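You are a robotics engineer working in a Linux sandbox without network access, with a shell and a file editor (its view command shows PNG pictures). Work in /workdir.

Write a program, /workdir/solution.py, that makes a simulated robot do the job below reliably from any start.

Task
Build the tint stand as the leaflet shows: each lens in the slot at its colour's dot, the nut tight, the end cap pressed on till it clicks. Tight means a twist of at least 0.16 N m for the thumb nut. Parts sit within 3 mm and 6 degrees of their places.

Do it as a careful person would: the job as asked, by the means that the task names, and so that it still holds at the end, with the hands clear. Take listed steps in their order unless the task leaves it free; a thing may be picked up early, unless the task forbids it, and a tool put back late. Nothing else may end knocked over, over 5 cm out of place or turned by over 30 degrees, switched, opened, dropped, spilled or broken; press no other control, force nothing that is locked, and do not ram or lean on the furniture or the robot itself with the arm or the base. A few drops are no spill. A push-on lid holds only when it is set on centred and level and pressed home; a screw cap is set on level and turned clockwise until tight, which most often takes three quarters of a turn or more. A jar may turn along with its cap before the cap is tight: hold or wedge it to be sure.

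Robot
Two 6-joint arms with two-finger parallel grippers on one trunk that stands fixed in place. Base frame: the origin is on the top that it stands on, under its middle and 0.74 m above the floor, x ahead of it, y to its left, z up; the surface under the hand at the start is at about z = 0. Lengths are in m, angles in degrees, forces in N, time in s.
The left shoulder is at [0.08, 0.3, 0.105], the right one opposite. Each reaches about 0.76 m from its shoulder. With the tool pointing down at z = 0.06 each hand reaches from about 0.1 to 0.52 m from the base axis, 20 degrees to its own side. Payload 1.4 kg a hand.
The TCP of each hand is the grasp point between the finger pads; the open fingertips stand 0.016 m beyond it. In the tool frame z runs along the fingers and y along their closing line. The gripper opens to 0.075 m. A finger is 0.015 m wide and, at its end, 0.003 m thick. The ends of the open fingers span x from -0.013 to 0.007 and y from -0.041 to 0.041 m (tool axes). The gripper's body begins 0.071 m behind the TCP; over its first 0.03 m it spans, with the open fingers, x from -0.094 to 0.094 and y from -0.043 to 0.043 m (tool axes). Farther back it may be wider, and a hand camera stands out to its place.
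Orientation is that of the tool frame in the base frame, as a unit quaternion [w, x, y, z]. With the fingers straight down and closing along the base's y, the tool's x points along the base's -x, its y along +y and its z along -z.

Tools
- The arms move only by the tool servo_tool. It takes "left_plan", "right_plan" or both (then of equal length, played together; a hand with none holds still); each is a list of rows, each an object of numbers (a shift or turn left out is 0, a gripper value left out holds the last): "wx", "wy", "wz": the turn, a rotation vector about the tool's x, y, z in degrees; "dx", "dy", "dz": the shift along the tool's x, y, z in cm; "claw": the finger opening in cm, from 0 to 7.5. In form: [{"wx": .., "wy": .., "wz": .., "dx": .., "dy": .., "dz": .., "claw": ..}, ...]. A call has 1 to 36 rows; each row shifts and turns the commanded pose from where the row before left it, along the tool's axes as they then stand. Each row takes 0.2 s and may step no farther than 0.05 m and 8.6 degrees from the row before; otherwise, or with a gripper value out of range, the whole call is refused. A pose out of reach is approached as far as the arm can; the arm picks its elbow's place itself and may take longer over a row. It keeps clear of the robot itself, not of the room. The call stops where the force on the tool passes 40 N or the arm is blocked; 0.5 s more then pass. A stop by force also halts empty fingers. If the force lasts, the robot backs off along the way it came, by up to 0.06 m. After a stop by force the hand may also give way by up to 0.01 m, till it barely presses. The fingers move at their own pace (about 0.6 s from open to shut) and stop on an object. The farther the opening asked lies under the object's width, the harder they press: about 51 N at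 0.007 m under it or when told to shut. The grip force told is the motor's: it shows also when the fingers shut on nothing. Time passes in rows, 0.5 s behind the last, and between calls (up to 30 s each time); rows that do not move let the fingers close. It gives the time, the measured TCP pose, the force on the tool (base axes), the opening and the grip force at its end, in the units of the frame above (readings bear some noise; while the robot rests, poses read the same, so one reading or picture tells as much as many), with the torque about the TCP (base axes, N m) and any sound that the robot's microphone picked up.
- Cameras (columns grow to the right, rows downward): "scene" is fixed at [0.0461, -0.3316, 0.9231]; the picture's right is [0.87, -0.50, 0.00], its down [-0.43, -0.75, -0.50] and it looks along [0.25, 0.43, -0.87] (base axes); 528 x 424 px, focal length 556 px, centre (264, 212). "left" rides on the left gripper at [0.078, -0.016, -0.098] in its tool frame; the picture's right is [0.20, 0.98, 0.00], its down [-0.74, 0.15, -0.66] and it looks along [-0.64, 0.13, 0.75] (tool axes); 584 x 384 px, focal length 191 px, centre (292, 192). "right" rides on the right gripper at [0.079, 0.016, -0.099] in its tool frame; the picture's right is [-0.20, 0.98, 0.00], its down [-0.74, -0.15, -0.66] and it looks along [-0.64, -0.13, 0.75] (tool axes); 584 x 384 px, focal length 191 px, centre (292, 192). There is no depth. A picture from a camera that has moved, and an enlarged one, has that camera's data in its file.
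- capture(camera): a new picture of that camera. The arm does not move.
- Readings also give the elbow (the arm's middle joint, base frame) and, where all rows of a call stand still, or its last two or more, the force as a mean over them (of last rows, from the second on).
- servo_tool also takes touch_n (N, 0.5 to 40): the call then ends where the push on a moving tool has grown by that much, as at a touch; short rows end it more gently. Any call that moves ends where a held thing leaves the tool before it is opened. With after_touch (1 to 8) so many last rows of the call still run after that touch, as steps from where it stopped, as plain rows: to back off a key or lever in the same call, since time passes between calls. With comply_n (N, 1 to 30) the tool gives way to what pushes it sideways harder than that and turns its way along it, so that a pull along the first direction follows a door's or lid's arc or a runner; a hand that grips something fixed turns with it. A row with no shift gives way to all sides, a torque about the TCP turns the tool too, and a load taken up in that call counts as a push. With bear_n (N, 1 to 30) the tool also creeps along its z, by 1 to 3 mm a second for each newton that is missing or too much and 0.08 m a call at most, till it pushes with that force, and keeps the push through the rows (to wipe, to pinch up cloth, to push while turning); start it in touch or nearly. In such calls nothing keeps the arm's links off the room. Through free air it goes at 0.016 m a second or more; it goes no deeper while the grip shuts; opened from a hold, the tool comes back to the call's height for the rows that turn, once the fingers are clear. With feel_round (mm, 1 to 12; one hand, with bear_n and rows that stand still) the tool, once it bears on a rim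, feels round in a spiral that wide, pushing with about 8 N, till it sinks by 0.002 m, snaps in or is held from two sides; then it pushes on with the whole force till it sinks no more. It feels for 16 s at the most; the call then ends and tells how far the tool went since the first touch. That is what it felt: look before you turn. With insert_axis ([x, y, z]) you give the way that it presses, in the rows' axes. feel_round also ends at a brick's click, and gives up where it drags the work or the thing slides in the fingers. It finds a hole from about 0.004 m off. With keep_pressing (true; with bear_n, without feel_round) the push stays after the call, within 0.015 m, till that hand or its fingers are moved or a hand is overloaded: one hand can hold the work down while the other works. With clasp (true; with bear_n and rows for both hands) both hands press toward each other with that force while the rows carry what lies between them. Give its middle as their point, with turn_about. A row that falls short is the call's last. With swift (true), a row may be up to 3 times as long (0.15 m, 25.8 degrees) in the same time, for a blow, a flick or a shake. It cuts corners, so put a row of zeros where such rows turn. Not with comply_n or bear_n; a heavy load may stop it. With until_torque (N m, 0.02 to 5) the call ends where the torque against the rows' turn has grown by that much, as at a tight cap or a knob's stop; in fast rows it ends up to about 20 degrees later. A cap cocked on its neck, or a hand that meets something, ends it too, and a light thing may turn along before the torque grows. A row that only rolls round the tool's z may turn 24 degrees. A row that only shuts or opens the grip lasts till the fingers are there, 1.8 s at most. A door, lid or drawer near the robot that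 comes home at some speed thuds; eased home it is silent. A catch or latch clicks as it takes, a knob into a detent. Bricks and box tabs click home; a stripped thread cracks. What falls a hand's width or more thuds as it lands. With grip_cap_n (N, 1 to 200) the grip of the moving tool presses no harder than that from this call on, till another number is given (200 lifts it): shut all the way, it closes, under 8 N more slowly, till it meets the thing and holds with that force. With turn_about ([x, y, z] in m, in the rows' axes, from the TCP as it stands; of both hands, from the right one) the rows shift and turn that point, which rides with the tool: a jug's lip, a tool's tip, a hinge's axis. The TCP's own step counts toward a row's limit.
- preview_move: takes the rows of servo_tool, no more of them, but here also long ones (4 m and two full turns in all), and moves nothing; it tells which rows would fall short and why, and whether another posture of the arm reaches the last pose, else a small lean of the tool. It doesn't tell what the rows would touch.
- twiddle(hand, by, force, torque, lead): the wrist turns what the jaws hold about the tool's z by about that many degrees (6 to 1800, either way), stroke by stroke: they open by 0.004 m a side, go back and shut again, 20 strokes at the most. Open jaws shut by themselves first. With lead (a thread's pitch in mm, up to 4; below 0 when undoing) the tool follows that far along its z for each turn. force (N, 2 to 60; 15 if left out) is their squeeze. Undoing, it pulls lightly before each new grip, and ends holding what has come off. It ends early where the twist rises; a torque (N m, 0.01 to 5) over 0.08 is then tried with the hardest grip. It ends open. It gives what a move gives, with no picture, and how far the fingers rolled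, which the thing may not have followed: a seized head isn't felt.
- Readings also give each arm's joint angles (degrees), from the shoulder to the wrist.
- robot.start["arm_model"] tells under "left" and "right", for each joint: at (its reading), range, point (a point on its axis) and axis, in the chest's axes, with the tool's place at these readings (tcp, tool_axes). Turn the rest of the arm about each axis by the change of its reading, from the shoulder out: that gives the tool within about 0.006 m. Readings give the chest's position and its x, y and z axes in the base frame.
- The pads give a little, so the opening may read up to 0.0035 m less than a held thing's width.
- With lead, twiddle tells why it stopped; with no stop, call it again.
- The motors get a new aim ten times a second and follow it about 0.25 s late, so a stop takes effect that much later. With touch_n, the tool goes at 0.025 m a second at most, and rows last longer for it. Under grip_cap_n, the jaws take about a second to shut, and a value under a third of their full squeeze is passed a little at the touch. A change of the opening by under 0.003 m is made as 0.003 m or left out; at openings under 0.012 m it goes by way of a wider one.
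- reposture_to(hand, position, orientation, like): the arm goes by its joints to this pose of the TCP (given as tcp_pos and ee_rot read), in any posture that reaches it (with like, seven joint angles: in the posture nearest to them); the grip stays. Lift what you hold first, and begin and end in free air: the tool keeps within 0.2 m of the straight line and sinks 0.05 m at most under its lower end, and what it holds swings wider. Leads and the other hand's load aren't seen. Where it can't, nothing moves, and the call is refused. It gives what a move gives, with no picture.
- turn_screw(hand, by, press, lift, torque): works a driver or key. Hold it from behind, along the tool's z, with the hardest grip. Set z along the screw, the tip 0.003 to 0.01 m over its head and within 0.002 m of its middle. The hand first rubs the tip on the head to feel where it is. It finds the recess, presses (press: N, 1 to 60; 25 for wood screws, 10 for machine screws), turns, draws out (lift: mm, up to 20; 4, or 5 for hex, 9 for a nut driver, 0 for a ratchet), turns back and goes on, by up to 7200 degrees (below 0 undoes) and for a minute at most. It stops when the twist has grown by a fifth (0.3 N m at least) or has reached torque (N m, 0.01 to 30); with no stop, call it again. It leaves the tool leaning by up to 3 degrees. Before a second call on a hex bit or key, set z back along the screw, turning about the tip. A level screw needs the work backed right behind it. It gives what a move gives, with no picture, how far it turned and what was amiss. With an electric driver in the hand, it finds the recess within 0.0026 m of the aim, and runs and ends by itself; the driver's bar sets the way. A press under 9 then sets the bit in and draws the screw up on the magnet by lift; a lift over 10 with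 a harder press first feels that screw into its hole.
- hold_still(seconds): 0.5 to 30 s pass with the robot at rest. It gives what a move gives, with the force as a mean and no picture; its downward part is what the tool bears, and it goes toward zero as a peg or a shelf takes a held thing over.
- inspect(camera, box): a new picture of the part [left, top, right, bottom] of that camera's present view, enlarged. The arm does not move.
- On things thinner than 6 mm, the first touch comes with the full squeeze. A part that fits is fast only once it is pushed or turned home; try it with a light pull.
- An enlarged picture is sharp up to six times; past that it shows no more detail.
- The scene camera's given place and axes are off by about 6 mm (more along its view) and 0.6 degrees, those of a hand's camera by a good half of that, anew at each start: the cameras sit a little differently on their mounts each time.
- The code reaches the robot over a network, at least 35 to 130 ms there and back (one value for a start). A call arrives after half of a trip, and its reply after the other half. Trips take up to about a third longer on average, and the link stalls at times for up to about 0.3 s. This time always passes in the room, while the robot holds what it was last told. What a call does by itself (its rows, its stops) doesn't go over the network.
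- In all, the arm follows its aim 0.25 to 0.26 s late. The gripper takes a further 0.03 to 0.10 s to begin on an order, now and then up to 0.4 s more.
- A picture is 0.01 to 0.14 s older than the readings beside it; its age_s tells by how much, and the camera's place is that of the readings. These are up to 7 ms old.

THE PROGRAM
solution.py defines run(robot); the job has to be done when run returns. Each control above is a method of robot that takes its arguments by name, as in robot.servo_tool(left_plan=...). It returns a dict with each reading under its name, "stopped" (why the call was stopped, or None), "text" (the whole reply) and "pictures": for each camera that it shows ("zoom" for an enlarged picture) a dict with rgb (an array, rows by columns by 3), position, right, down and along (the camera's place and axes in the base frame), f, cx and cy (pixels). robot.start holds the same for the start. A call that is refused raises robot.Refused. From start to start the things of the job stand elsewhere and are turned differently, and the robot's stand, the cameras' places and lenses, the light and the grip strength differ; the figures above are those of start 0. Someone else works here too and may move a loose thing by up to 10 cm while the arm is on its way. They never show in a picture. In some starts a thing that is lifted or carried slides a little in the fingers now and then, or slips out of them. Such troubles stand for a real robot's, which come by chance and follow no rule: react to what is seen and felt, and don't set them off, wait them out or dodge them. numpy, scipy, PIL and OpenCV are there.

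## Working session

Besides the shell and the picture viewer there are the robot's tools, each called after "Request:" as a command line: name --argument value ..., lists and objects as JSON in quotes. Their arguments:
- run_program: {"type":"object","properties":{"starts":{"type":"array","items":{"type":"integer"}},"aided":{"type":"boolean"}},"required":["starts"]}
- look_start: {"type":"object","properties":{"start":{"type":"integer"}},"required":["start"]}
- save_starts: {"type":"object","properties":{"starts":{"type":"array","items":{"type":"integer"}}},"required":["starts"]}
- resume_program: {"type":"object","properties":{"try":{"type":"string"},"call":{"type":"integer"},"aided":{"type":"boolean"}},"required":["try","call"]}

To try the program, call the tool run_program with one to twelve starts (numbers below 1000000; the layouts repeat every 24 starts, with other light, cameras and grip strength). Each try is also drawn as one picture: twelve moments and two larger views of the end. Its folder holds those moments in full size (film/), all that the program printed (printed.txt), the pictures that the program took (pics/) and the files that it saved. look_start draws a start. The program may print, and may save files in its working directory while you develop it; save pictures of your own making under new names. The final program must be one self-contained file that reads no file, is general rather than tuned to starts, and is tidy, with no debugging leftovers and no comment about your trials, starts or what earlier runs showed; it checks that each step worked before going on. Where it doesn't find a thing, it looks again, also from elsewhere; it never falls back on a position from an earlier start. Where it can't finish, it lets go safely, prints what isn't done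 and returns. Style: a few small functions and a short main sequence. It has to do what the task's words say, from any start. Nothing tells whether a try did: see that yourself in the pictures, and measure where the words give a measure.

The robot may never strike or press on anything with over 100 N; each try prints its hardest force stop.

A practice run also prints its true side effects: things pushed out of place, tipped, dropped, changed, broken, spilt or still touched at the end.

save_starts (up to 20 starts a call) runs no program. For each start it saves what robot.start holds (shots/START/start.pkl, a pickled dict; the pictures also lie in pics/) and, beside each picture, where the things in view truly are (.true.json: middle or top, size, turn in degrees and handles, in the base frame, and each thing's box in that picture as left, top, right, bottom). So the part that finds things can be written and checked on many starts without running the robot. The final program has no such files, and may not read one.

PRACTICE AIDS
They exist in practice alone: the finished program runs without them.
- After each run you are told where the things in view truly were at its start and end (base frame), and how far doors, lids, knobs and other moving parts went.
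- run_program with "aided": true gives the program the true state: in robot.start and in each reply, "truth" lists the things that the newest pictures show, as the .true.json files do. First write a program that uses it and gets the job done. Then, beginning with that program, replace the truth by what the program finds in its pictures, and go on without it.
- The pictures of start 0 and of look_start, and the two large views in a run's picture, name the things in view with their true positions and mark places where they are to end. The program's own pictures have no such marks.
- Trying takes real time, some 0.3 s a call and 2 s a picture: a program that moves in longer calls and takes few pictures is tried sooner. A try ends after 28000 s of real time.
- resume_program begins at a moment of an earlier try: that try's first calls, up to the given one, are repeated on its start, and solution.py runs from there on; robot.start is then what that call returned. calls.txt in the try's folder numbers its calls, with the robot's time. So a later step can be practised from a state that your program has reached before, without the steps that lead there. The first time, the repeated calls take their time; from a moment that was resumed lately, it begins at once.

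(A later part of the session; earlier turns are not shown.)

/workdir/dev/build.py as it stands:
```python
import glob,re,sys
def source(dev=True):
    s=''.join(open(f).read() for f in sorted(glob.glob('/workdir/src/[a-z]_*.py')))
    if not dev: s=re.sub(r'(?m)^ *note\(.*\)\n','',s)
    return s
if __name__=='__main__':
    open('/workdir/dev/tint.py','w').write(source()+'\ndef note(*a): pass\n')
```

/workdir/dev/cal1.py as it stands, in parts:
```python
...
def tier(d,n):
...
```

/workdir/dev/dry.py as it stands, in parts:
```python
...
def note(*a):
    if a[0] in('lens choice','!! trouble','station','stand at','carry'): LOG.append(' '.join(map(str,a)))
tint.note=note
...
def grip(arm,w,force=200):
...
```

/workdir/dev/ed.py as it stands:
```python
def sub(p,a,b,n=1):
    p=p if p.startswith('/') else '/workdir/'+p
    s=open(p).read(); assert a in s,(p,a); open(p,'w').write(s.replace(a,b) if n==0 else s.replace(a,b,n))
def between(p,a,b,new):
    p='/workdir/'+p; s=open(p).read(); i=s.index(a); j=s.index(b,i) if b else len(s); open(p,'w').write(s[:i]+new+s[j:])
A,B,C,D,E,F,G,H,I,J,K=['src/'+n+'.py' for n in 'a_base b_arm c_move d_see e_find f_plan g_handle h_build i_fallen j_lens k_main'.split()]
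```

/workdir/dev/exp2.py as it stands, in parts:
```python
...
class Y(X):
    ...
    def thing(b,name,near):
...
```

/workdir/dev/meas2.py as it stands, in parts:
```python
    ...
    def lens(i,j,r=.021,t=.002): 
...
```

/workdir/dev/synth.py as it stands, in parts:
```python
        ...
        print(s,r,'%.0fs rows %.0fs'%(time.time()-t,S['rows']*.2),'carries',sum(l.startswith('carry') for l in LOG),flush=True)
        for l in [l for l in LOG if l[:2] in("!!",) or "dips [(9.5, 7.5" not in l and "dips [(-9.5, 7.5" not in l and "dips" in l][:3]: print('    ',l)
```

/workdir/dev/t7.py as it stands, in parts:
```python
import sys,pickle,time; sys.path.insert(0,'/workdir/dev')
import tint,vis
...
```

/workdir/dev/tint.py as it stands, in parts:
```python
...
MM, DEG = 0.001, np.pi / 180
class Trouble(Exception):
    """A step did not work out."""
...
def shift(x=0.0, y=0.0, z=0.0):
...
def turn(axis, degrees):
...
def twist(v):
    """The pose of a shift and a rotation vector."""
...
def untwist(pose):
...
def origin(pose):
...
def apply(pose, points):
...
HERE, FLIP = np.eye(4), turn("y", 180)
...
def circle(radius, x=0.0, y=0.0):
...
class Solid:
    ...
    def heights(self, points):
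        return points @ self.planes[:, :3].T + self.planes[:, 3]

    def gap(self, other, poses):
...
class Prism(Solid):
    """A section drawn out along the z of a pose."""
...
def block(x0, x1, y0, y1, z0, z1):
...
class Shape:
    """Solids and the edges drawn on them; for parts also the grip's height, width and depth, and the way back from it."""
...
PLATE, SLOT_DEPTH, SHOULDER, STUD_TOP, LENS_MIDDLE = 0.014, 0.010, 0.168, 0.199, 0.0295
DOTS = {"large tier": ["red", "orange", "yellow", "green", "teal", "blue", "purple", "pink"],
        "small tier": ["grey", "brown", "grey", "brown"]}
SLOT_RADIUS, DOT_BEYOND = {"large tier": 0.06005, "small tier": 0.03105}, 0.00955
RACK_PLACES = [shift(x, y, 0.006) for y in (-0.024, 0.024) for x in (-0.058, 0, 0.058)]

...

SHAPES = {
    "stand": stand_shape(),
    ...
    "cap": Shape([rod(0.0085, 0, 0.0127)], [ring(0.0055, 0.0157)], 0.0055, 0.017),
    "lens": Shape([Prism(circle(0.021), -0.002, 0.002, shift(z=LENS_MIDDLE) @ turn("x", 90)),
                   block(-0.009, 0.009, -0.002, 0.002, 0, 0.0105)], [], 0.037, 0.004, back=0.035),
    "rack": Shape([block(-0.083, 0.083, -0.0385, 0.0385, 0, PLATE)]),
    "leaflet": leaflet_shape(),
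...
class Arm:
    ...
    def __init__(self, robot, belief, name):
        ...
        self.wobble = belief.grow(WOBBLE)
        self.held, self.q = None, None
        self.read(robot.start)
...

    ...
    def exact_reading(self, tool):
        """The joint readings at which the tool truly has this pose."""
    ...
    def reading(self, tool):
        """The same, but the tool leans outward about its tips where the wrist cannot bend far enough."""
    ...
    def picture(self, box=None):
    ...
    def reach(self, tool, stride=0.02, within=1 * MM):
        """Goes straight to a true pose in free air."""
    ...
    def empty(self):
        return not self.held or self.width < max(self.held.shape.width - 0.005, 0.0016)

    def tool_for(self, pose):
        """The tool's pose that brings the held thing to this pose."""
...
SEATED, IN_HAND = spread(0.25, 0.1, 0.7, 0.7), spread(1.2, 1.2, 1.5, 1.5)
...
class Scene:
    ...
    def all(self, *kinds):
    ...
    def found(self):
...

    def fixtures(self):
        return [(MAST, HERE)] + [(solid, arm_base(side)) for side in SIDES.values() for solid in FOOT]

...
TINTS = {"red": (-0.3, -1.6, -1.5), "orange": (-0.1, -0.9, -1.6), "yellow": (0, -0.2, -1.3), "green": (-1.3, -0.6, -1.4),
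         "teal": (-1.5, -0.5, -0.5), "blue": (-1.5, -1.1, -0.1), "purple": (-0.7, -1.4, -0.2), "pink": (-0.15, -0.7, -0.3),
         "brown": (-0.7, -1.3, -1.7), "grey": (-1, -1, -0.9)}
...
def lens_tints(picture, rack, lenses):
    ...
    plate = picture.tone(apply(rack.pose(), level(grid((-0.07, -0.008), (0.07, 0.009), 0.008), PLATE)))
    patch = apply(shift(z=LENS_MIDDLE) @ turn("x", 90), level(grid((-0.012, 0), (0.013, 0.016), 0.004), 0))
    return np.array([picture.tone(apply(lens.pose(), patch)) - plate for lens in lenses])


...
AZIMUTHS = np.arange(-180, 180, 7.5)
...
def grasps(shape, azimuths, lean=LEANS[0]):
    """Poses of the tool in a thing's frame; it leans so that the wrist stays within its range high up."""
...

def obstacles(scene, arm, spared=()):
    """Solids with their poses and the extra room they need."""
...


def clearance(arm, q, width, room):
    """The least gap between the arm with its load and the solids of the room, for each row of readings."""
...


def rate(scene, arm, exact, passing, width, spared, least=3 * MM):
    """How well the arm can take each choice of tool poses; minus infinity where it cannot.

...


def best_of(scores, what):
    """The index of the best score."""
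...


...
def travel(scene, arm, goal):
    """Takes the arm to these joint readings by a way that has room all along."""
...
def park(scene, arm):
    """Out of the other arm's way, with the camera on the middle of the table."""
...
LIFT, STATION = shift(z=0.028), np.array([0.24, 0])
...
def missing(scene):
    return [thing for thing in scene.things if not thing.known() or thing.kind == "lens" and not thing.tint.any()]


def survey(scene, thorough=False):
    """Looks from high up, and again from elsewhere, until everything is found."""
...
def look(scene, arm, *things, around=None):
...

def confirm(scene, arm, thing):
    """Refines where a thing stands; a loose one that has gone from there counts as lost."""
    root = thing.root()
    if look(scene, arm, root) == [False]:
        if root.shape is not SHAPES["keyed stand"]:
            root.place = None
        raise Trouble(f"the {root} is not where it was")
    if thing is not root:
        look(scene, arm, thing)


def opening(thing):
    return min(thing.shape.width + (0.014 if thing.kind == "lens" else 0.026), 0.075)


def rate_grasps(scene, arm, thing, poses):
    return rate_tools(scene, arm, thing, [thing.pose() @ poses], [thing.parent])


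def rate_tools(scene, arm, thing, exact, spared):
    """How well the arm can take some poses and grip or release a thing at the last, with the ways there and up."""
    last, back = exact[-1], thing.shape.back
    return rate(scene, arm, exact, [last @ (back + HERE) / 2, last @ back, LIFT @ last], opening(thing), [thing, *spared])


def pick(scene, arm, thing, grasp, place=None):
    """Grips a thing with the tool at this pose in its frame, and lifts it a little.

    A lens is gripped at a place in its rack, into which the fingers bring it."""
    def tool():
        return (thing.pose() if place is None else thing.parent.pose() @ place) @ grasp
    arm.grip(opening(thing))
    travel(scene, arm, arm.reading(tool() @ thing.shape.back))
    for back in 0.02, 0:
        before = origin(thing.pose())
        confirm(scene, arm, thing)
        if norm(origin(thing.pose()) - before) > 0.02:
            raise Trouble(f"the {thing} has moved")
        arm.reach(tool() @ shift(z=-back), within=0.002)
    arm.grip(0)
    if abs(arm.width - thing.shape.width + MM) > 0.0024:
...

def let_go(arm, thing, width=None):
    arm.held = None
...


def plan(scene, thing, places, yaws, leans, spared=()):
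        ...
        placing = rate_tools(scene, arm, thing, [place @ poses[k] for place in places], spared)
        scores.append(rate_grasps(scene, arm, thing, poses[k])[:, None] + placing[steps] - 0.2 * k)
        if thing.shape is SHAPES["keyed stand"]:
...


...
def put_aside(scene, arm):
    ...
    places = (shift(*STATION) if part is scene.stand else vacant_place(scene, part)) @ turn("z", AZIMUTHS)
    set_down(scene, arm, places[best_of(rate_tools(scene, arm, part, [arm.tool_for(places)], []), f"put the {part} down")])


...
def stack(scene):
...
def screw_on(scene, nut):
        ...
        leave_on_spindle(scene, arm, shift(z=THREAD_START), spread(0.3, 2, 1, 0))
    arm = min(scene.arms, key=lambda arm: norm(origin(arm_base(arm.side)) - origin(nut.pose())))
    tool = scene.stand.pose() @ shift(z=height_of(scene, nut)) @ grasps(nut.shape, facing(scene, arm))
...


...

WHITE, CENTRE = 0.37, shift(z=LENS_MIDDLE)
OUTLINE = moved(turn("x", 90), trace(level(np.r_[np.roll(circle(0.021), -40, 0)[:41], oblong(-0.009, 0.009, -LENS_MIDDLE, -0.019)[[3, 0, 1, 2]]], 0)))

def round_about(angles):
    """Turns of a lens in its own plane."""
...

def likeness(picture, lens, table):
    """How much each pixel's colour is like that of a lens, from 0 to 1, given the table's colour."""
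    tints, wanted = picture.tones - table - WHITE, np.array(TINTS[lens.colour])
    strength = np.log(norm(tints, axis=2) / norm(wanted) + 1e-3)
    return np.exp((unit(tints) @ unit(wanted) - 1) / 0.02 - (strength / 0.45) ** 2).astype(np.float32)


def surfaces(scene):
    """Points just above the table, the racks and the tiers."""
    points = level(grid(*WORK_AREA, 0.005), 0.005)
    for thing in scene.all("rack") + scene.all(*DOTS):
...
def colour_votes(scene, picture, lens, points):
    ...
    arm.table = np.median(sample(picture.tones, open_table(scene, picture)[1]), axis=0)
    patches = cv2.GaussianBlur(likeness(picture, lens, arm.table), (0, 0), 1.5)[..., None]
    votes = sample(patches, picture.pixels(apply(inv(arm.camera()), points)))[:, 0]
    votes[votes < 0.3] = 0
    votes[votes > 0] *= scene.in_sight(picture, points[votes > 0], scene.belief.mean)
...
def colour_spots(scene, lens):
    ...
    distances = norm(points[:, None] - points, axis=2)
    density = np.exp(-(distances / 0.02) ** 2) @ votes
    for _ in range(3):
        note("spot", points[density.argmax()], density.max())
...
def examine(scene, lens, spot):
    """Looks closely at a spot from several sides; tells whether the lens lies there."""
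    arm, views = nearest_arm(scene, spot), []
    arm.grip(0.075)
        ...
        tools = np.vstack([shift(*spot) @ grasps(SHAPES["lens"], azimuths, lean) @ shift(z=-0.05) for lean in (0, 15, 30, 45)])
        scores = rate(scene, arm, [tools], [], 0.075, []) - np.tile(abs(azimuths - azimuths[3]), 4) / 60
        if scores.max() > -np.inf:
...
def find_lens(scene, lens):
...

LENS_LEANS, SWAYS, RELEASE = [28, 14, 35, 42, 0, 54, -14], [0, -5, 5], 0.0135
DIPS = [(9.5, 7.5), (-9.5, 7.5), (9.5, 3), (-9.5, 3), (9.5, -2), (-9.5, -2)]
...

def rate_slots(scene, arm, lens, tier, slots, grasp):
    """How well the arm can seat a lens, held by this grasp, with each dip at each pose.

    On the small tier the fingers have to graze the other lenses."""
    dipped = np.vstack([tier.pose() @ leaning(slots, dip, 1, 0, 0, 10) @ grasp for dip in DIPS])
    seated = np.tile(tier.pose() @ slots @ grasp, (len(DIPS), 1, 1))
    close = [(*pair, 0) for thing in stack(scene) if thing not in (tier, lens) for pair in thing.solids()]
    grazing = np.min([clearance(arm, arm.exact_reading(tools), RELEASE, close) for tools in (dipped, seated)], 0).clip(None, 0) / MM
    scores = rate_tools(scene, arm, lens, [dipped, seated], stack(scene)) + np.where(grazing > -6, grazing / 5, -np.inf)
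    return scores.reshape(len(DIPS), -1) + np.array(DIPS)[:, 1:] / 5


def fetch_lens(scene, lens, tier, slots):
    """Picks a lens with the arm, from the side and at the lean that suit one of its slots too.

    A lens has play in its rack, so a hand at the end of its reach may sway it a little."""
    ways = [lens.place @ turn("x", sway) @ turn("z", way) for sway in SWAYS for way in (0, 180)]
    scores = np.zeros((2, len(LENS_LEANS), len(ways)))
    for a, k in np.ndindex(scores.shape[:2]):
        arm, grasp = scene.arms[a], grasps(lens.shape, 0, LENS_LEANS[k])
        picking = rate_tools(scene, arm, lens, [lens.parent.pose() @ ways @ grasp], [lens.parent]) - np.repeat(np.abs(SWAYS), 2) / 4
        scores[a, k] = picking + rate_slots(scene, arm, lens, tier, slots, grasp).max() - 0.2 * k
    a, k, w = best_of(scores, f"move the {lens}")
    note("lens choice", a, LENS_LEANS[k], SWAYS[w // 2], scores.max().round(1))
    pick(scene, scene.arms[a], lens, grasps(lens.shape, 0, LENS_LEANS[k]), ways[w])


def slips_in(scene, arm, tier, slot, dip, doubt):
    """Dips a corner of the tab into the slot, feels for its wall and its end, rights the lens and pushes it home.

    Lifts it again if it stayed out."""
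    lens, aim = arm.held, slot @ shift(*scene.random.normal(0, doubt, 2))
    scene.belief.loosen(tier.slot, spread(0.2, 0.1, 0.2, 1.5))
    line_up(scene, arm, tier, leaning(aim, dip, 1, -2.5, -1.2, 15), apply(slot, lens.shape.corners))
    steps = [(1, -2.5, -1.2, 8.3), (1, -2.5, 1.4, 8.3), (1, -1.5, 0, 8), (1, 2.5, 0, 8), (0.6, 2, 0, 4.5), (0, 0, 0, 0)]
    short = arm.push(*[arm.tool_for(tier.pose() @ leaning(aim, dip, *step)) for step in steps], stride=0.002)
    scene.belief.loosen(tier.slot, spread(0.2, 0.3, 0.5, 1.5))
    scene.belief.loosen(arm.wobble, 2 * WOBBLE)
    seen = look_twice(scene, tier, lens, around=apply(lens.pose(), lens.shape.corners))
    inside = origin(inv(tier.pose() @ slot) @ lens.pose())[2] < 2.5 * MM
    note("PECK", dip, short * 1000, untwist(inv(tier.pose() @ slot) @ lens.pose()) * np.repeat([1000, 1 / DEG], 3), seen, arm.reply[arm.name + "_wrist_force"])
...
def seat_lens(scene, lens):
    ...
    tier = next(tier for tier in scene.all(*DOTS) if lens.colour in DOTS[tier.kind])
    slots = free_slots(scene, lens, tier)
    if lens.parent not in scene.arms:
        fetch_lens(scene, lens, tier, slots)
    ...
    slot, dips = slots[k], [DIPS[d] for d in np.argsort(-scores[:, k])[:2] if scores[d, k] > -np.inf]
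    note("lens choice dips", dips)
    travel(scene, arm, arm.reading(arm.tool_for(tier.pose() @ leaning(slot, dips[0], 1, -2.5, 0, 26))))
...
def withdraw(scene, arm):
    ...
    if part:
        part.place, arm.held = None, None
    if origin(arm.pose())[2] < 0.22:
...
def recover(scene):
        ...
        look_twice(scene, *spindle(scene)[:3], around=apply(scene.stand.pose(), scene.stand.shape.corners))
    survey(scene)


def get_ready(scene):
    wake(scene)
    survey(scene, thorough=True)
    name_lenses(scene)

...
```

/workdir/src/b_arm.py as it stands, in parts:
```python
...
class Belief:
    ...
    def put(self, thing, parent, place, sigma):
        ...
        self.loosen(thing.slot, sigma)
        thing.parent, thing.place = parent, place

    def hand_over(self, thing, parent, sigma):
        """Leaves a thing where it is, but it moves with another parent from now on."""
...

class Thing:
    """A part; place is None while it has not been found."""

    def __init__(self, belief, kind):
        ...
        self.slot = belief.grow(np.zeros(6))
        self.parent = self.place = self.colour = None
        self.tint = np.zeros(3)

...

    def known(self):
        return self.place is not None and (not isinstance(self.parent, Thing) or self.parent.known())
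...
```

```bash
cd /workdir; cat > tmp.py <<'EOF'
import sys; sys.path.insert(0,'/workdir/dev')
from ed import *
between(I,'    tints, wanted = picture.tones','def surfaces','''    tints, wanted = picture.tones - table - WHITE, np.array(TINTS[lens.colour])
    light, hue = tints.mean(2, keepdims=True), wanted - wanted.mean()
    strength = np.clip((tints - light) @ hue / (hue @ hue), 0.6, 1.8)[..., None]
    hue_miss = norm(tints - light - strength * hue, axis=2) / (0.12 + 0.2 * norm(hue))
    return np.exp(-hue_miss ** 2 - ((light[..., 0] - wanted.mean()) / (0.3 + 0.7 * norm(hue))) ** 2).astype(np.float32)


''')
sub(I,'''    patches = cv2.GaussianBlur(likeness(picture, lens, arm.table), (0, 0), 1.5)[..., None]
''','''    like = likeness(picture, lens, arm.table)
    patches = (cv2.GaussianBlur(like, (0, 0), 1.2) - 1.8 * cv2.GaussianBlur(like, (0, 0), 18))[..., None]
''')
sub(I,"votes[votes < 0.3] = 0","votes[votes < 0.2] = 0")
sub(I,'''"""Points just above the table, the racks and the tiers."""''','''"""Points over the table, the racks and the tiers, as high as a lying and as a standing lens."""''')
sub(I,"    return points\n","    return np.r_[points, points + [0, 0, 0.022]]\n")
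EOF
python3 tmp.py; python3 dev/build.py; python3 dev/t7.py | cut -c1-150
```

```text
1 green lens [([0.48, 0.1], 27), ([0.31, 0.22], 1), ([0.06, 0.24], 0)]
1 brown lens [([0.48, -0.04], 80), ([0.36, 0.02], 39), ([0.44, 0.1], 30)]
     views 3 score 0.51 err [-8.914 -1.55   8.444] tilt 91/90 1.8s
1 blue lens [([0.42, 0.19], 38), ([0.42, 0.14], 4), ([0.22, 0.27], 1)]
     views 3 score 0.51 err [-3.069 -1.338  0.651] tilt 113/108 2.0s
1 red lens [([0.49, -0.42], 70), ([0.44, 0.1], 6), ([0.36, -0.01], 2)]
     views 3 score 0.83 err [-6.665 -5.115 -3.87 ] tilt 109/115 1.9s
1 brown lens [([0.48, -0.04], 80), ([0.36, 0.02], 39), ([0.44, 0.1], 30)]
     views 3 score 0.51 err [-8.851 -1.462  8.723] tilt 91/90 2.0s
1 purple lens [([0.48, -0.12], 77), ([0.46, -0.08], 9), ([0.18, 0.23], 1)]
     views 3 score 0.46 err [-9.814 -0.284  8.692] tilt 88/90 2.0s
3 green lens [([0.46, 0.3], 21), ([0.3, 0.2], 2), ([0.06, 0.2], 0)]
     views 2 score 0.51 err [-11.03    8.922  -9.58 ] tilt 19/16 1.2s
3 blue lens [([0.42, 0.35], 25), ([0.48, -0.14], 5), ([0.21, 0.23], 1)]
     views 1 score 0.82 err [-14.314   9.265   2.346] tilt 90/90 0.6s
3 red lens [([0.56, -0.35], 70), ([0.23, 0.1], 3), ([0.52, -0.3], 1)]
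3 teal lens [([0.46, -0.14], 102), ([0.26, 0.24], 1), ([0.06, 0.25], 0)]
     views 3 score 0.60 err [-14.303  12.529  16.222] tilt 85/84 1.7s
3 purple lens [([0.5, -0.13], 63), ([0.18, 0.18], 1), ([0.06, 0.19], 0)]
     views 3 score 0.32 err [-4.527 15.83  12.946] tilt 105/90 1.9s
3 grey lens [([0.42, -0.22], 64), ([0.55, 0.3], 14), ([0.3, 0.01], 14)]
     views 3 score 0.51 err [-4.153  9.613 -1.527] tilt 90/90 1.9s
5 green lens [([0.69, 0.28], 73), ([0.32, 0.14], 3), ([0.06, 0.15], 0)]
     views 3 score 0.44 err [ 7.866 -9.834 -1.004] tilt 92/90 1.8s
5 brown lens [([0.45, 0.15], 68), ([0.48, -0.03], 52), ([0.5, -0.39], 19)]
     views 3 score 0.50 err [ 6.701 -9.852 -7.24 ] tilt 87/90 2.1s
5 red lens [([0.5, -0.1], 99), ([0.22, 0.24], 2), ([0.5, -0.39], 2)]
     views 3 score 0.61 err [ -0.006 -12.56    2.693] tilt 89/90 1.8s
5 orange lens [([0.45, 0.15], 64), ([0.48, -0.03], 27), ([0.41, -0.22], 18)]
     views 3 score 0.53 err [  6.93  -10.285  -7.21 ] tilt 89/90 2.0s
5 teal lens [([0.46, -0.34], 11), ([0.35, 0.17], 3), ([0.06, 0.18], 0)]
5 grey lens [([0.08, -0.22], 17), ([0.57, 0.16], 12), ([0.3, -0.01], 12)]
10 red lens [([0.46, -0.01], 99), ([0.44, -0.05], 12), ([0.32, 0.03], 4)]
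     views 3 score 0.59 err [-1.504 -2.436  8.181] tilt 90/90 2.0s
10 teal lens [([0.52, -0.23], 35), ([0.14, 0.01], 1), ([0.06, 0.0], 0)]
     views 2 score 0.66 err [-1.496 -2.452 -0.139] tilt 63/64 1.4s
10 yellow lens [([0.48, -0.04], 43), ([0.34, -0.2], 28), ([0.08, 0.07], 6)]
     views 3 score 0.28 err [ 1.051 -1.655  3.222] tilt 40/39 2.0s
10 grey lens [([0.47, -0.1], 13), ([0.34, -0.57], 10), ([0.29, -0.05], 8)]
10 pink lens [([0.46, 0.42], 12), ([0.2, 0.08], 0), ([0.06, 0.08], 0)]
     views 1 score 0.41 err [ 2.66  -0.668 16.295] tilt 69/106 0.8s
10 blue lens [([0.36, 0.43], 43), ([0.2, 0.03], 1), ([0.06, 0.02], 0)]
     views 2 score 0.54 err [  7.052   3.843 -16.407] tilt 91/90 1.5s
```

View /workdir/tmp.png

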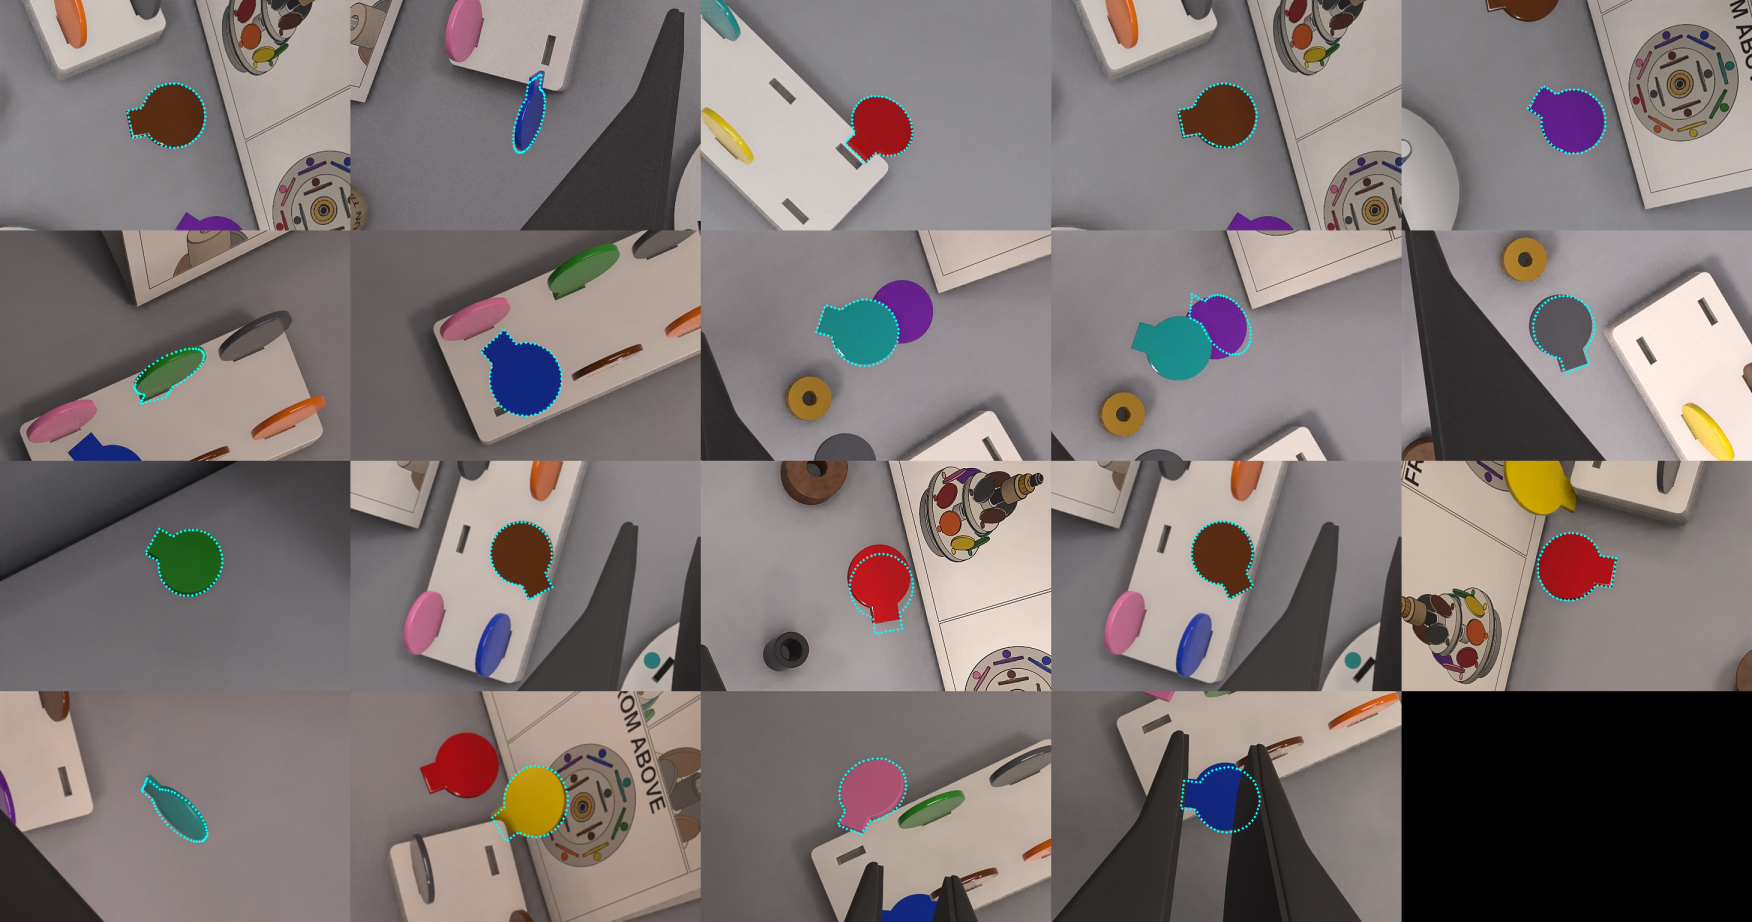

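```bash
cd /workdir; cat > tmp.py <<'EOF'
import sys; sys.path.insert(0,'/workdir/dev')
from ed import *
# shapes
sub(A,'''    "lens": Shape([Prism(circle(0.021), -0.002, 0.002, shift(z=LENS_MIDDLE) @ turn("x", 90)),
                   block(-0.009, 0.009, -0.002, 0.002, 0, 0.0105)], [], 0.037, 0.004, back=0.035),
''','''    "lens": Shape(LENS, [], 0.037, 0.004, back=0.035),
    "lens by its rim": Shape(LENS, [], -0.003, 0.042, back=0.035),
''')
sub(A,'''SHAPES = {''','''LENS = [Prism(circle(0.021), -0.002, 0.002, CENTRE @ turn("x", 90)), block(-0.009, 0.009, -0.002, 0.002, 0, 0.0105)]
SHAPES = {''')
sub(A,'''RACK_PLACES =''','''CENTRE = shift(z=LENS_MIDDLE)
RACK_PLACES =''')
sub(E,'apply(shift(z=LENS_MIDDLE) @ turn','apply(CENTRE @ turn')
sub(I,"WHITE, CENTRE = 0.37, shift(z=LENS_MIDDLE)","WHITE = 0.37")
sub(B,'''        self.parent = self.place = self.colour = None
''','''        self.parent = self.place = self.colour = self.lost_at = None
''')
sub(B,'''    def known(self):''','''    def seat(self):
        """Its pose, but without the play that it has in a slot."""
        return self.parent.pose() @ self.place if isinstance(self.parent, Thing) else self.pose()

    def lose(self):
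        self.lost_at = origin(self.pose())
        self.parent = self.place = None

    def known(self):''')
between(B,'    def hand_over(self','\n\nclass Thing','')
sub(B,'''        thing.parent, thing.place = parent, place

''','''        thing.parent, thing.place = parent, place
''')
sub(C,"self.held, self.q = None, None","self.held = self.held_width = self.table = self.q = None")
sub(C,"max(self.held.shape.width - 0.005, 0.0016)","max(self.held_width - 0.004, 0.0016)")
sub(D,'''    def fixtures(self):''','''    def nearest_arm(self, point):
        return self.arms[bool(point[1] < 0)]

    def fixtures(self):''')
sub(H,"arm = min(scene.arms, key=lambda arm: norm(origin(arm_base(arm.side)) - origin(nut.pose())))","arm = scene.nearest_arm(origin(nut.pose()))")
sub(I,"nearest_arm(scene, spot)","scene.nearest_arm(spot)")
# rating
between(F,'def obstacles(','def clearance(','''def solids_of(things):
    """Solids with their poses and the extra room they need."""
    return [(*pair, 0) for thing in things for pair in thing.solids()]


def obstacles(scene, arm, spared=()):
    other = scene.other(arm)
    things = [thing for thing in scene.found() if thing.root() is not arm and thing not in spared]
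    return solids_of(things) + [(*pair, 0) for pair in scene.fixtures()] + [(*pair, 0.035) for pair in other.solids(other.q, other.width)]


''')
between(F,'def rate(','def best_of(','''def rate(scene, arm, exact, passing, width, spared=(), grazed=()):
    """How well the arm can take each choice of tool poses; minus infinity where it cannot.

    Poses that it only passes may lean a little. It may graze the table and some things. After troubles, chance has a say."""
    q = arm.exact_reading(np.stack(exact + passing, 1))
    leeway = arm.leeway(q)
    leeway[:, len(exact):, 3] += 12
    slack, scores = leeway.min((1, 2)), np.full(len(q), -np.inf)
    ok = slack > 3
    gaps, grazes = [clearance(arm, q[ok].reshape(-1, 6), width, room).reshape(-1, q.shape[1]).min(1) / MM
                    for room in (obstacles(scene, arm, [*spared, *grazed]), solids_of(grazed) + [(TABLE, HERE, 0)])]
    comfort = 0.5 * np.log(np.minimum(slack[ok], 15)) - abs(q[ok, :, 5]).max(1) / 200 + np.minimum(grazes - 2, 0) / 3
    scores[ok] = np.where((gaps > 3) & (grazes > -6), np.log(np.maximum(gaps, 3) * MM) + comfort, -np.inf)
    return scores + scene.random.normal(0, 0.3 * scene.troubles, len(q))


''')
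sub(I,"[tools], [], 0.075, [])","[tools], [], 0.075)")
sub(G,"return [thing for thing in scene.things if not thing.known() or thing.kind == \"lens\" and not thing.tint.any()]",
 "return [thing for thing in scene.things if (not thing.tint.any() if thing.kind == \"lens\" else not thing.known())]")
between(G,'def confirm(','def let_go(','''def confirm(scene, arm, thing):
    """Refines where a thing is; a loose one that has gone from there counts as lost."""
    root = thing if thing.root() in scene.arms else thing.root()
    if look(scene, arm, root) == [False]:
        if root.parent is None and root.shape is not SHAPES["keyed stand"]:
            root.lose()
        raise Trouble(f"the {root} is not where it was")
    if thing is not root:
        look(scene, arm, thing)


def opening(thing):
    return min(thing.shape.width + (0.014 if thing.kind == "lens" else 0.026), 0.075)


def rate_tools(scene, arm, thing, exact, spared=(), grazed=()):
    """How well the arm can take some poses and grip or release a thing at the last, with the ways there and up."""
    last, back = exact[-1], thing.shape.back
    return rate(scene, arm, exact, [last @ (back + HERE) / 2, last @ back, LIFT @ last], opening(thing), [thing, *spared], grazed)


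def pick(scene, arm, thing, grasp, sway=HERE):
    """Grips a thing with the tool at this pose in its frame, and lifts it a little or has the other hand let go of it."""
    giver = thing.parent
    arm.grip(opening(thing))
    travel(scene, arm, arm.reading(thing.seat() @ sway @ grasp @ thing.shape.back))
    for back in 0.02, 0:
        before = origin(thing.pose())
        confirm(scene, arm, thing)
        if norm(origin(thing.pose()) - before) > 0.02:
            raise Trouble(f"the {thing} has moved")
        arm.reach(thing.seat() @ sway @ grasp @ shift(z=-back), within=0.002)
    arm.grip(0)
    if abs(arm.width - thing.shape.width + MM) > 0.0024:
        let_go(arm, thing)
        raise Trouble(f"missed the {thing}")
    scene.belief.put(thing, arm, inv(grasp), IN_HAND * (thing.shape.width > 0.01 or [1, 0.25, 1, 0.4, 1, 0.4]))
    arm.held, arm.held_width = thing, arm.width
    if giver in scene.arms:
        let_go(giver, thing, giver.width + 0.012)
        park(scene, giver)
    else:
        arm.reach(LIFT @ arm.pose(), 0.01, 0.005)
    check_hold(scene, arm)


def check_hold(scene, arm):
    """Measures how the held thing sits in the fingers."""
    if arm.empty() or look(scene, arm, arm.held) == [False]:
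        raise Trouble(f"the {arm.held} does not sit right in the hand")


''')
sub(G,"rate_grasps(scene, arm, thing, poses[k])[:, None]","rate_tools(scene, arm, thing, [thing.pose() @ poses[k]])[:, None]")
sub(G,"[arm.tool_for(places)], [])","[arm.tool_for(places)])")
# fallen
between(I,'def round_about(','def likeness(','')
sub(I,"    density = np.exp(-(distances / 0.02) ** 2) @ votes\n","    density = np.exp(-(distances / 0.02) ** 2) @ votes * np.exp(-norm(points - lens.lost_at, axis=1) / 0.25)\n")
open('/workdir/'+I,'a').write('''

# ---------------------------------------------------------------- gripping what lies awkwardly

MEETING = np.array([0.33, 0, 0.26])


def odd_grasps(part):
    """Shapes with grasps from all sides: across the rim or the faces of a lens, or across another part."""
    if part.kind != "lens":
        return [(part.shape, np.vstack([grasps(part.shape, AZIMUTHS[::2], lean) for lean in (-115, -90, 65, 90, 115, 152)]) @ shift(z=0.003))]
    rim, faces = SHAPES["lens by its rim"], SHAPES["lens"]
    across = [turn("x", side) @ grasps(rim, 90, lean) for side in (90, -90) for lean in (-20, 0, 20, 35)]
    edgewise = inv(CENTRE) @ shift(z=0.003) @ grasps(faces, np.array([0, 180]), 14)
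    return [(shape, (CENTRE @ turn("y", angles)[:, None] @ poses).reshape(-1, 4, 4))
            for shape, angles, poses in ((rim, np.r_[-45:46:15, 135:226:15], across), (faces, AZIMUTHS[::2], edgewise))]


def pick_anyhow(scene, part):
    """Picks a part by whichever grasp is free."""
    grazed, choices = [thing for thing in scene.all("rack", "lens", "leaflet", *DOTS) if thing.known() and thing is not part], []
    for arm, (part.shape, poses) in product(scene.arms, odd_grasps(part)):
        scores = rate_tools(scene, arm, part, [part.pose() @ poses], grazed=grazed)
        choices.append((scores.max(), arm, part.shape, poses[scores.argmax()]))
    _, arm, part.shape, grasp = choices[best_of([choice[0] for choice in choices], f"pick up the {part}")[0]]
    note("anyhow", [round(c[0], 1) for c in choices], untwist(grasp))
    pick(scene, arm, part, grasp)


def meeting_postures(scene, giver, taker, part, poses):
    """For each grasp of the taker: the readings of both arms where they meet with most ease, and how much that is."""
    places = twist(np.c_[scene.random.normal(MEETING, 0.03, (6000, 3)), Rotation.random(6000, scene.random).as_rotvec()])
    giving = giver.exact_reading(giver.tool_for(places))
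    fit = np.flatnonzero(giver.leeway(giving).min(1) > 15)
    fit = fit[clearance(giver, giving[fit], giver.width, obstacles(scene, giver) + [(TABLE, HERE, 0)]) > 0.025]
    taking = taker.exact_reading(places[fit, None, None] @ poses[:, None] @ [HERE, part.shape.back])
    ease = np.minimum(taker.leeway(taking).min((2, 3)), giver.leeway(giving[fit]).min(1)[:, None])
    best = ease.argmax(0)
    return zip(giving[fit[best]], taking[best, np.arange(len(poses))], ease.max(0))


def hand_over(scene, part, wanted, merits):
    """Passes a held part to the other hand: by one of the wanted grasps, or else by one that may lead there."""
    giver, taker, choices = part.parent, scene.other(part.parent), []
    still = solids_of(thing for thing in scene.found() if thing is not part) + [(TABLE, HERE, 0)]
    offers = [(SHAPES[part.kind], wanted, merits + 20)] + [(*offer, np.full(len(offer[1]), -2 * k)) for k, offer in enumerate(odd_grasps(part))]
    for part.shape, poses, worths in offers:
        for grasp, worth, (giving, taking, ease) in zip(poses, worths, meeting_postures(scene, giver, taker, part, poses)):
            if worth > -np.inf and ease > 6:
                gap = clearance(taker, taking, opening(part), still + [(*pair, 0) for pair in giver.solids(giving, giver.width)]).min()
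                choices.append((worth + np.log(gap * min(ease, 20)) if gap > 1.5 * MM else -np.inf, part.shape, grasp, giving, gap, ease))
        if any(choice[0] > 0 for choice in choices):
            break
    _, part.shape, grasp, giving, gap, ease = choices[best_of([choice[0] for choice in choices] + [-np.inf], f"pass on the {part}")[0]]
    note("handing", giver.name, part.shape.width, untwist(grasp), giving, gap, ease)
    travel(scene, giver, giving)
    check_hold(scene, giver)
    pick(scene, taker, part, grasp)


def grasp_of(part):
    return inv(part.pose()) @ part.parent.pose()


def stand_up(scene, part):
    """Sets a toppled part on its foot again, by way of the other hand."""
    if part.parent is None:
        pick_anyhow(scene, part)
    for _ in range(3):
        if grasp_of(part)[2, 2] > -0.7:
            hand_over(scene, part, grasps(part.shape, AZIMUTHS), np.zeros(len(AZIMUTHS)))
    put_aside(scene, part.parent)
''')
between(J,'def rate_slots(','def slips_in(','''def rate_slots(scene, arm, lens, tier, slots, grasp):
    """How well the arm can seat a lens, held by this grasp, with each dip at each pose."""
    dipped = np.vstack([tier.pose() @ leaning(slots, dip, 1, 0, 0, 10) @ grasp for dip in DIPS])
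    seated = np.tile(tier.pose() @ slots @ grasp, (len(DIPS), 1, 1))
    others = [thing for thing in stack(scene) if thing not in (tier, lens)]
    return rate_tools(scene, arm, lens, [dipped, seated], [tier], others).reshape(len(DIPS), -1) + np.array(DIPS)[:, 1:] / 5


def rate_leans(scene, arm, lens, tier, slots):
    """How well the arm can seat a lens that it holds by each of the usual grasps."""
    return np.array([rate_slots(scene, arm, lens, tier, slots, grasp).max() - 0.2 * k for k, grasp in enumerate(LENS_GRASPS)])


def fetch_lens(scene, lens, tier, slots):
    """Picks a lens, if possible with the arm, from the side and at the lean that suit one of its slots too.

    A lens has play in its rack, so a hand at the end of its reach may sway it a little."""
    sways = np.array([turn("x", sway) @ turn("z", way) for sway in SWAYS for way in (0, 180)])
    scores = np.array([[rate_tools(scene, arm, lens, [lens.seat() @ sways @ grasp], [lens.parent]) + merit - np.abs(SWAYS).repeat(2) / 4
                        for grasp, merit in zip(LENS_GRASPS, rate_leans(scene, arm, lens, tier, slots))] for arm in scene.arms])
    if scores.max() == -np.inf:
        return pick_anyhow(scene, lens)
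    a, k, s = best_of(scores, f"move the {lens}")
    note("lens choice", a, k, SWAYS[s // 2], scores.max().round(1))
    pick(scene, scene.arms[a], lens, LENS_GRASPS[k], sways[s])


def choose_slot(scene, lens, tier, slots):
    """Gives the slot and the dips that suit the held lens, after passing it between the hands if need be."""
    for _ in range(4):
        arm, grasp, lens.shape = lens.parent, grasp_of(lens), SHAPES["lens"]
        scores = rate_slots(scene, arm, lens, tier, slots, grasp)
        if abs(grasp[1, 1]) > 0.9 and grasp[2, 2] < -0.5 and scores.max() > -np.inf:
            k = scores.max(0).argmax()
            return slots[k], [DIPS[d] for d in np.argsort(-scores[:, k])[:2] if scores[d, k] > -np.inf]
        merits = rate_leans(scene, scene.other(arm), lens, tier, slots)
        hand_over(scene, lens, np.r_[LENS_GRASPS, turn("z", 180) @ LENS_GRASPS], np.r_[merits, merits])
    raise Trouble(f"no pose to seat the {lens}")


''')
sub(J,"LENS_LEANS, SWAYS, RELEASE = [28, 14, 35, 42, 0, 54, -14], [0, -5, 5], 0.0135",'''LENS_GRASPS = grasps(SHAPES["lens"], 0, np.array([28, 14, 35, 42, 0, 54, -14]))
SWAYS, RELEASE = [0, -5, 5], 0.0135''')
between(J,'    slots = free_slots(scene, lens, tier)\n    if lens.parent','    note("lens choice dips"','''    slots, lens.shape = free_slots(scene, lens, tier), SHAPES["lens"]
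    if lens.parent not in scene.arms:
        fetch_lens(scene, lens, tier, slots)
    slot, dips = choose_slot(scene, lens, tier, slots)
    arm = lens.parent
''')
sub(K,"        part.place, arm.held = None, None","        part.lose()\n        arm.held = None")
sub(K,'''    survey(scene)


def get_ready''','''    survey(scene)
    for lens in scene.all("lens"):
        if not lens.known():
            find_lens(scene, lens)


def get_ready''')
EOF
python3 tmp.py; python3 dev/build.py; sed -n '/^class Belief/,/^class Thing/p' src/b_arm.py | tail -22; cd dev; sed -i "s/if a\[0\] in('lens choice',/if a[0] in('anyhow','handing','lens choice',/" dry.py; sed -i 's/l\[:2\] in("!!",)/l[:2] in("!!","an","ha")/' synth.py; (timeout 1500 python3 synth.py 102 106 109 > /tmp/d1.txt 2>&1 &) ; timeout 1500 python3 dry.py 1 9 > /tmp/d2.txt 2>&1; sleep 45; cat /tmp/d1.txt /tmp/d2.txt
```

```text
        self.cov[slot, slot] += np.diag(np.square(sigma))

    @staticmethod
    def linearise(pose_of, x):
        """A pose that depends on the state, and the derivative of its twist."""
        pose = pose_of(x)
        return pose, untwist(inv(pose) @ pose_of(x + 1e-6 * np.eye(len(x)))).T / 1e-6

    def put(self, thing, parent, place, sigma):
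        """Sets a thing at a place in its parent's frame; the place may depend on the state."""
        change = np.eye(len(self.mean))
        if callable(place):
            place, change[thing.slot] = self.linearise(place, self.mean)
        else:
            change[thing.slot] = 0
        self.cov = change @ self.cov @ change.T
        self.mean[thing.slot] = 0
        self.loosen(thing.slot, sigma)
        thing.parent, thing.place = parent, place


class Thing:
102 ok 24s rows 881s carries 3
106 ok 31s rows 922s carries 4
109 ok 21s rows 952s carries 4
1 ok 43s rows 909s
     0 0 0 -3.6 | 1 0 0 -3.6 | 0 0 0 -3.2 | 1 0 0 -3.4 | 0 1 0 -4.2 | 1 0 0 -3.4 | 1 0 0 -3.1 | 1 1 0 -3.7 | 0 5 0 -4.3 | 1 5 0 -4.5 | 0 0 0 -6.2 | 1 0 0 -6.1
     station [0.24 0.  ] 0.05473777685956205 []
     carry stand [ 0.35  -0.125] [0.24 0.  ]
     stand at [ 0.24 -0.    0.  ] -7.500000289175453
     carry stand [ 0.24 -0.  ] [0.24 0.  ]
     stand at [0.24 0.   0.  ] -90.00000006633549
     carry small tier [ 0.18  -0.348] [ 0.16 -0.52]
9 ok 31s rows 970s
     0 0 0 -4.5 | 1 1 0 -3.7 | 0 4 0 -7.4 | 1 0 0 -3.4 | 0 0 0 -3.3 | 1 0 0 -3.4 | 0 0 0 -3.6 | 1 1 0 -3.8 | 0 3 0 -4.6 | 1 3 0 -5.0 | 0 1 0 -6.4 | 1 1 0 -6.1
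     station [ 0.225 -0.02 ] 0.02949999999999997 ['small tier']
     carry small tier [ 0.163 -0.091] [ 0.26 -0.32]
     carry stand [ 0.442 -0.181] [ 0.225 -0.02 ]
     stand at [ 0.225 -0.02   0.   ] 142.5000000071339
     carry stand [ 0.225 -0.02 ] [ 0.225 -0.02 ]
     stand at [ 0.225 -0.02   0.   ] 89.99999995727191
     carry collar [ 0.61  -0.398] [ 0.38 -0.22]
```

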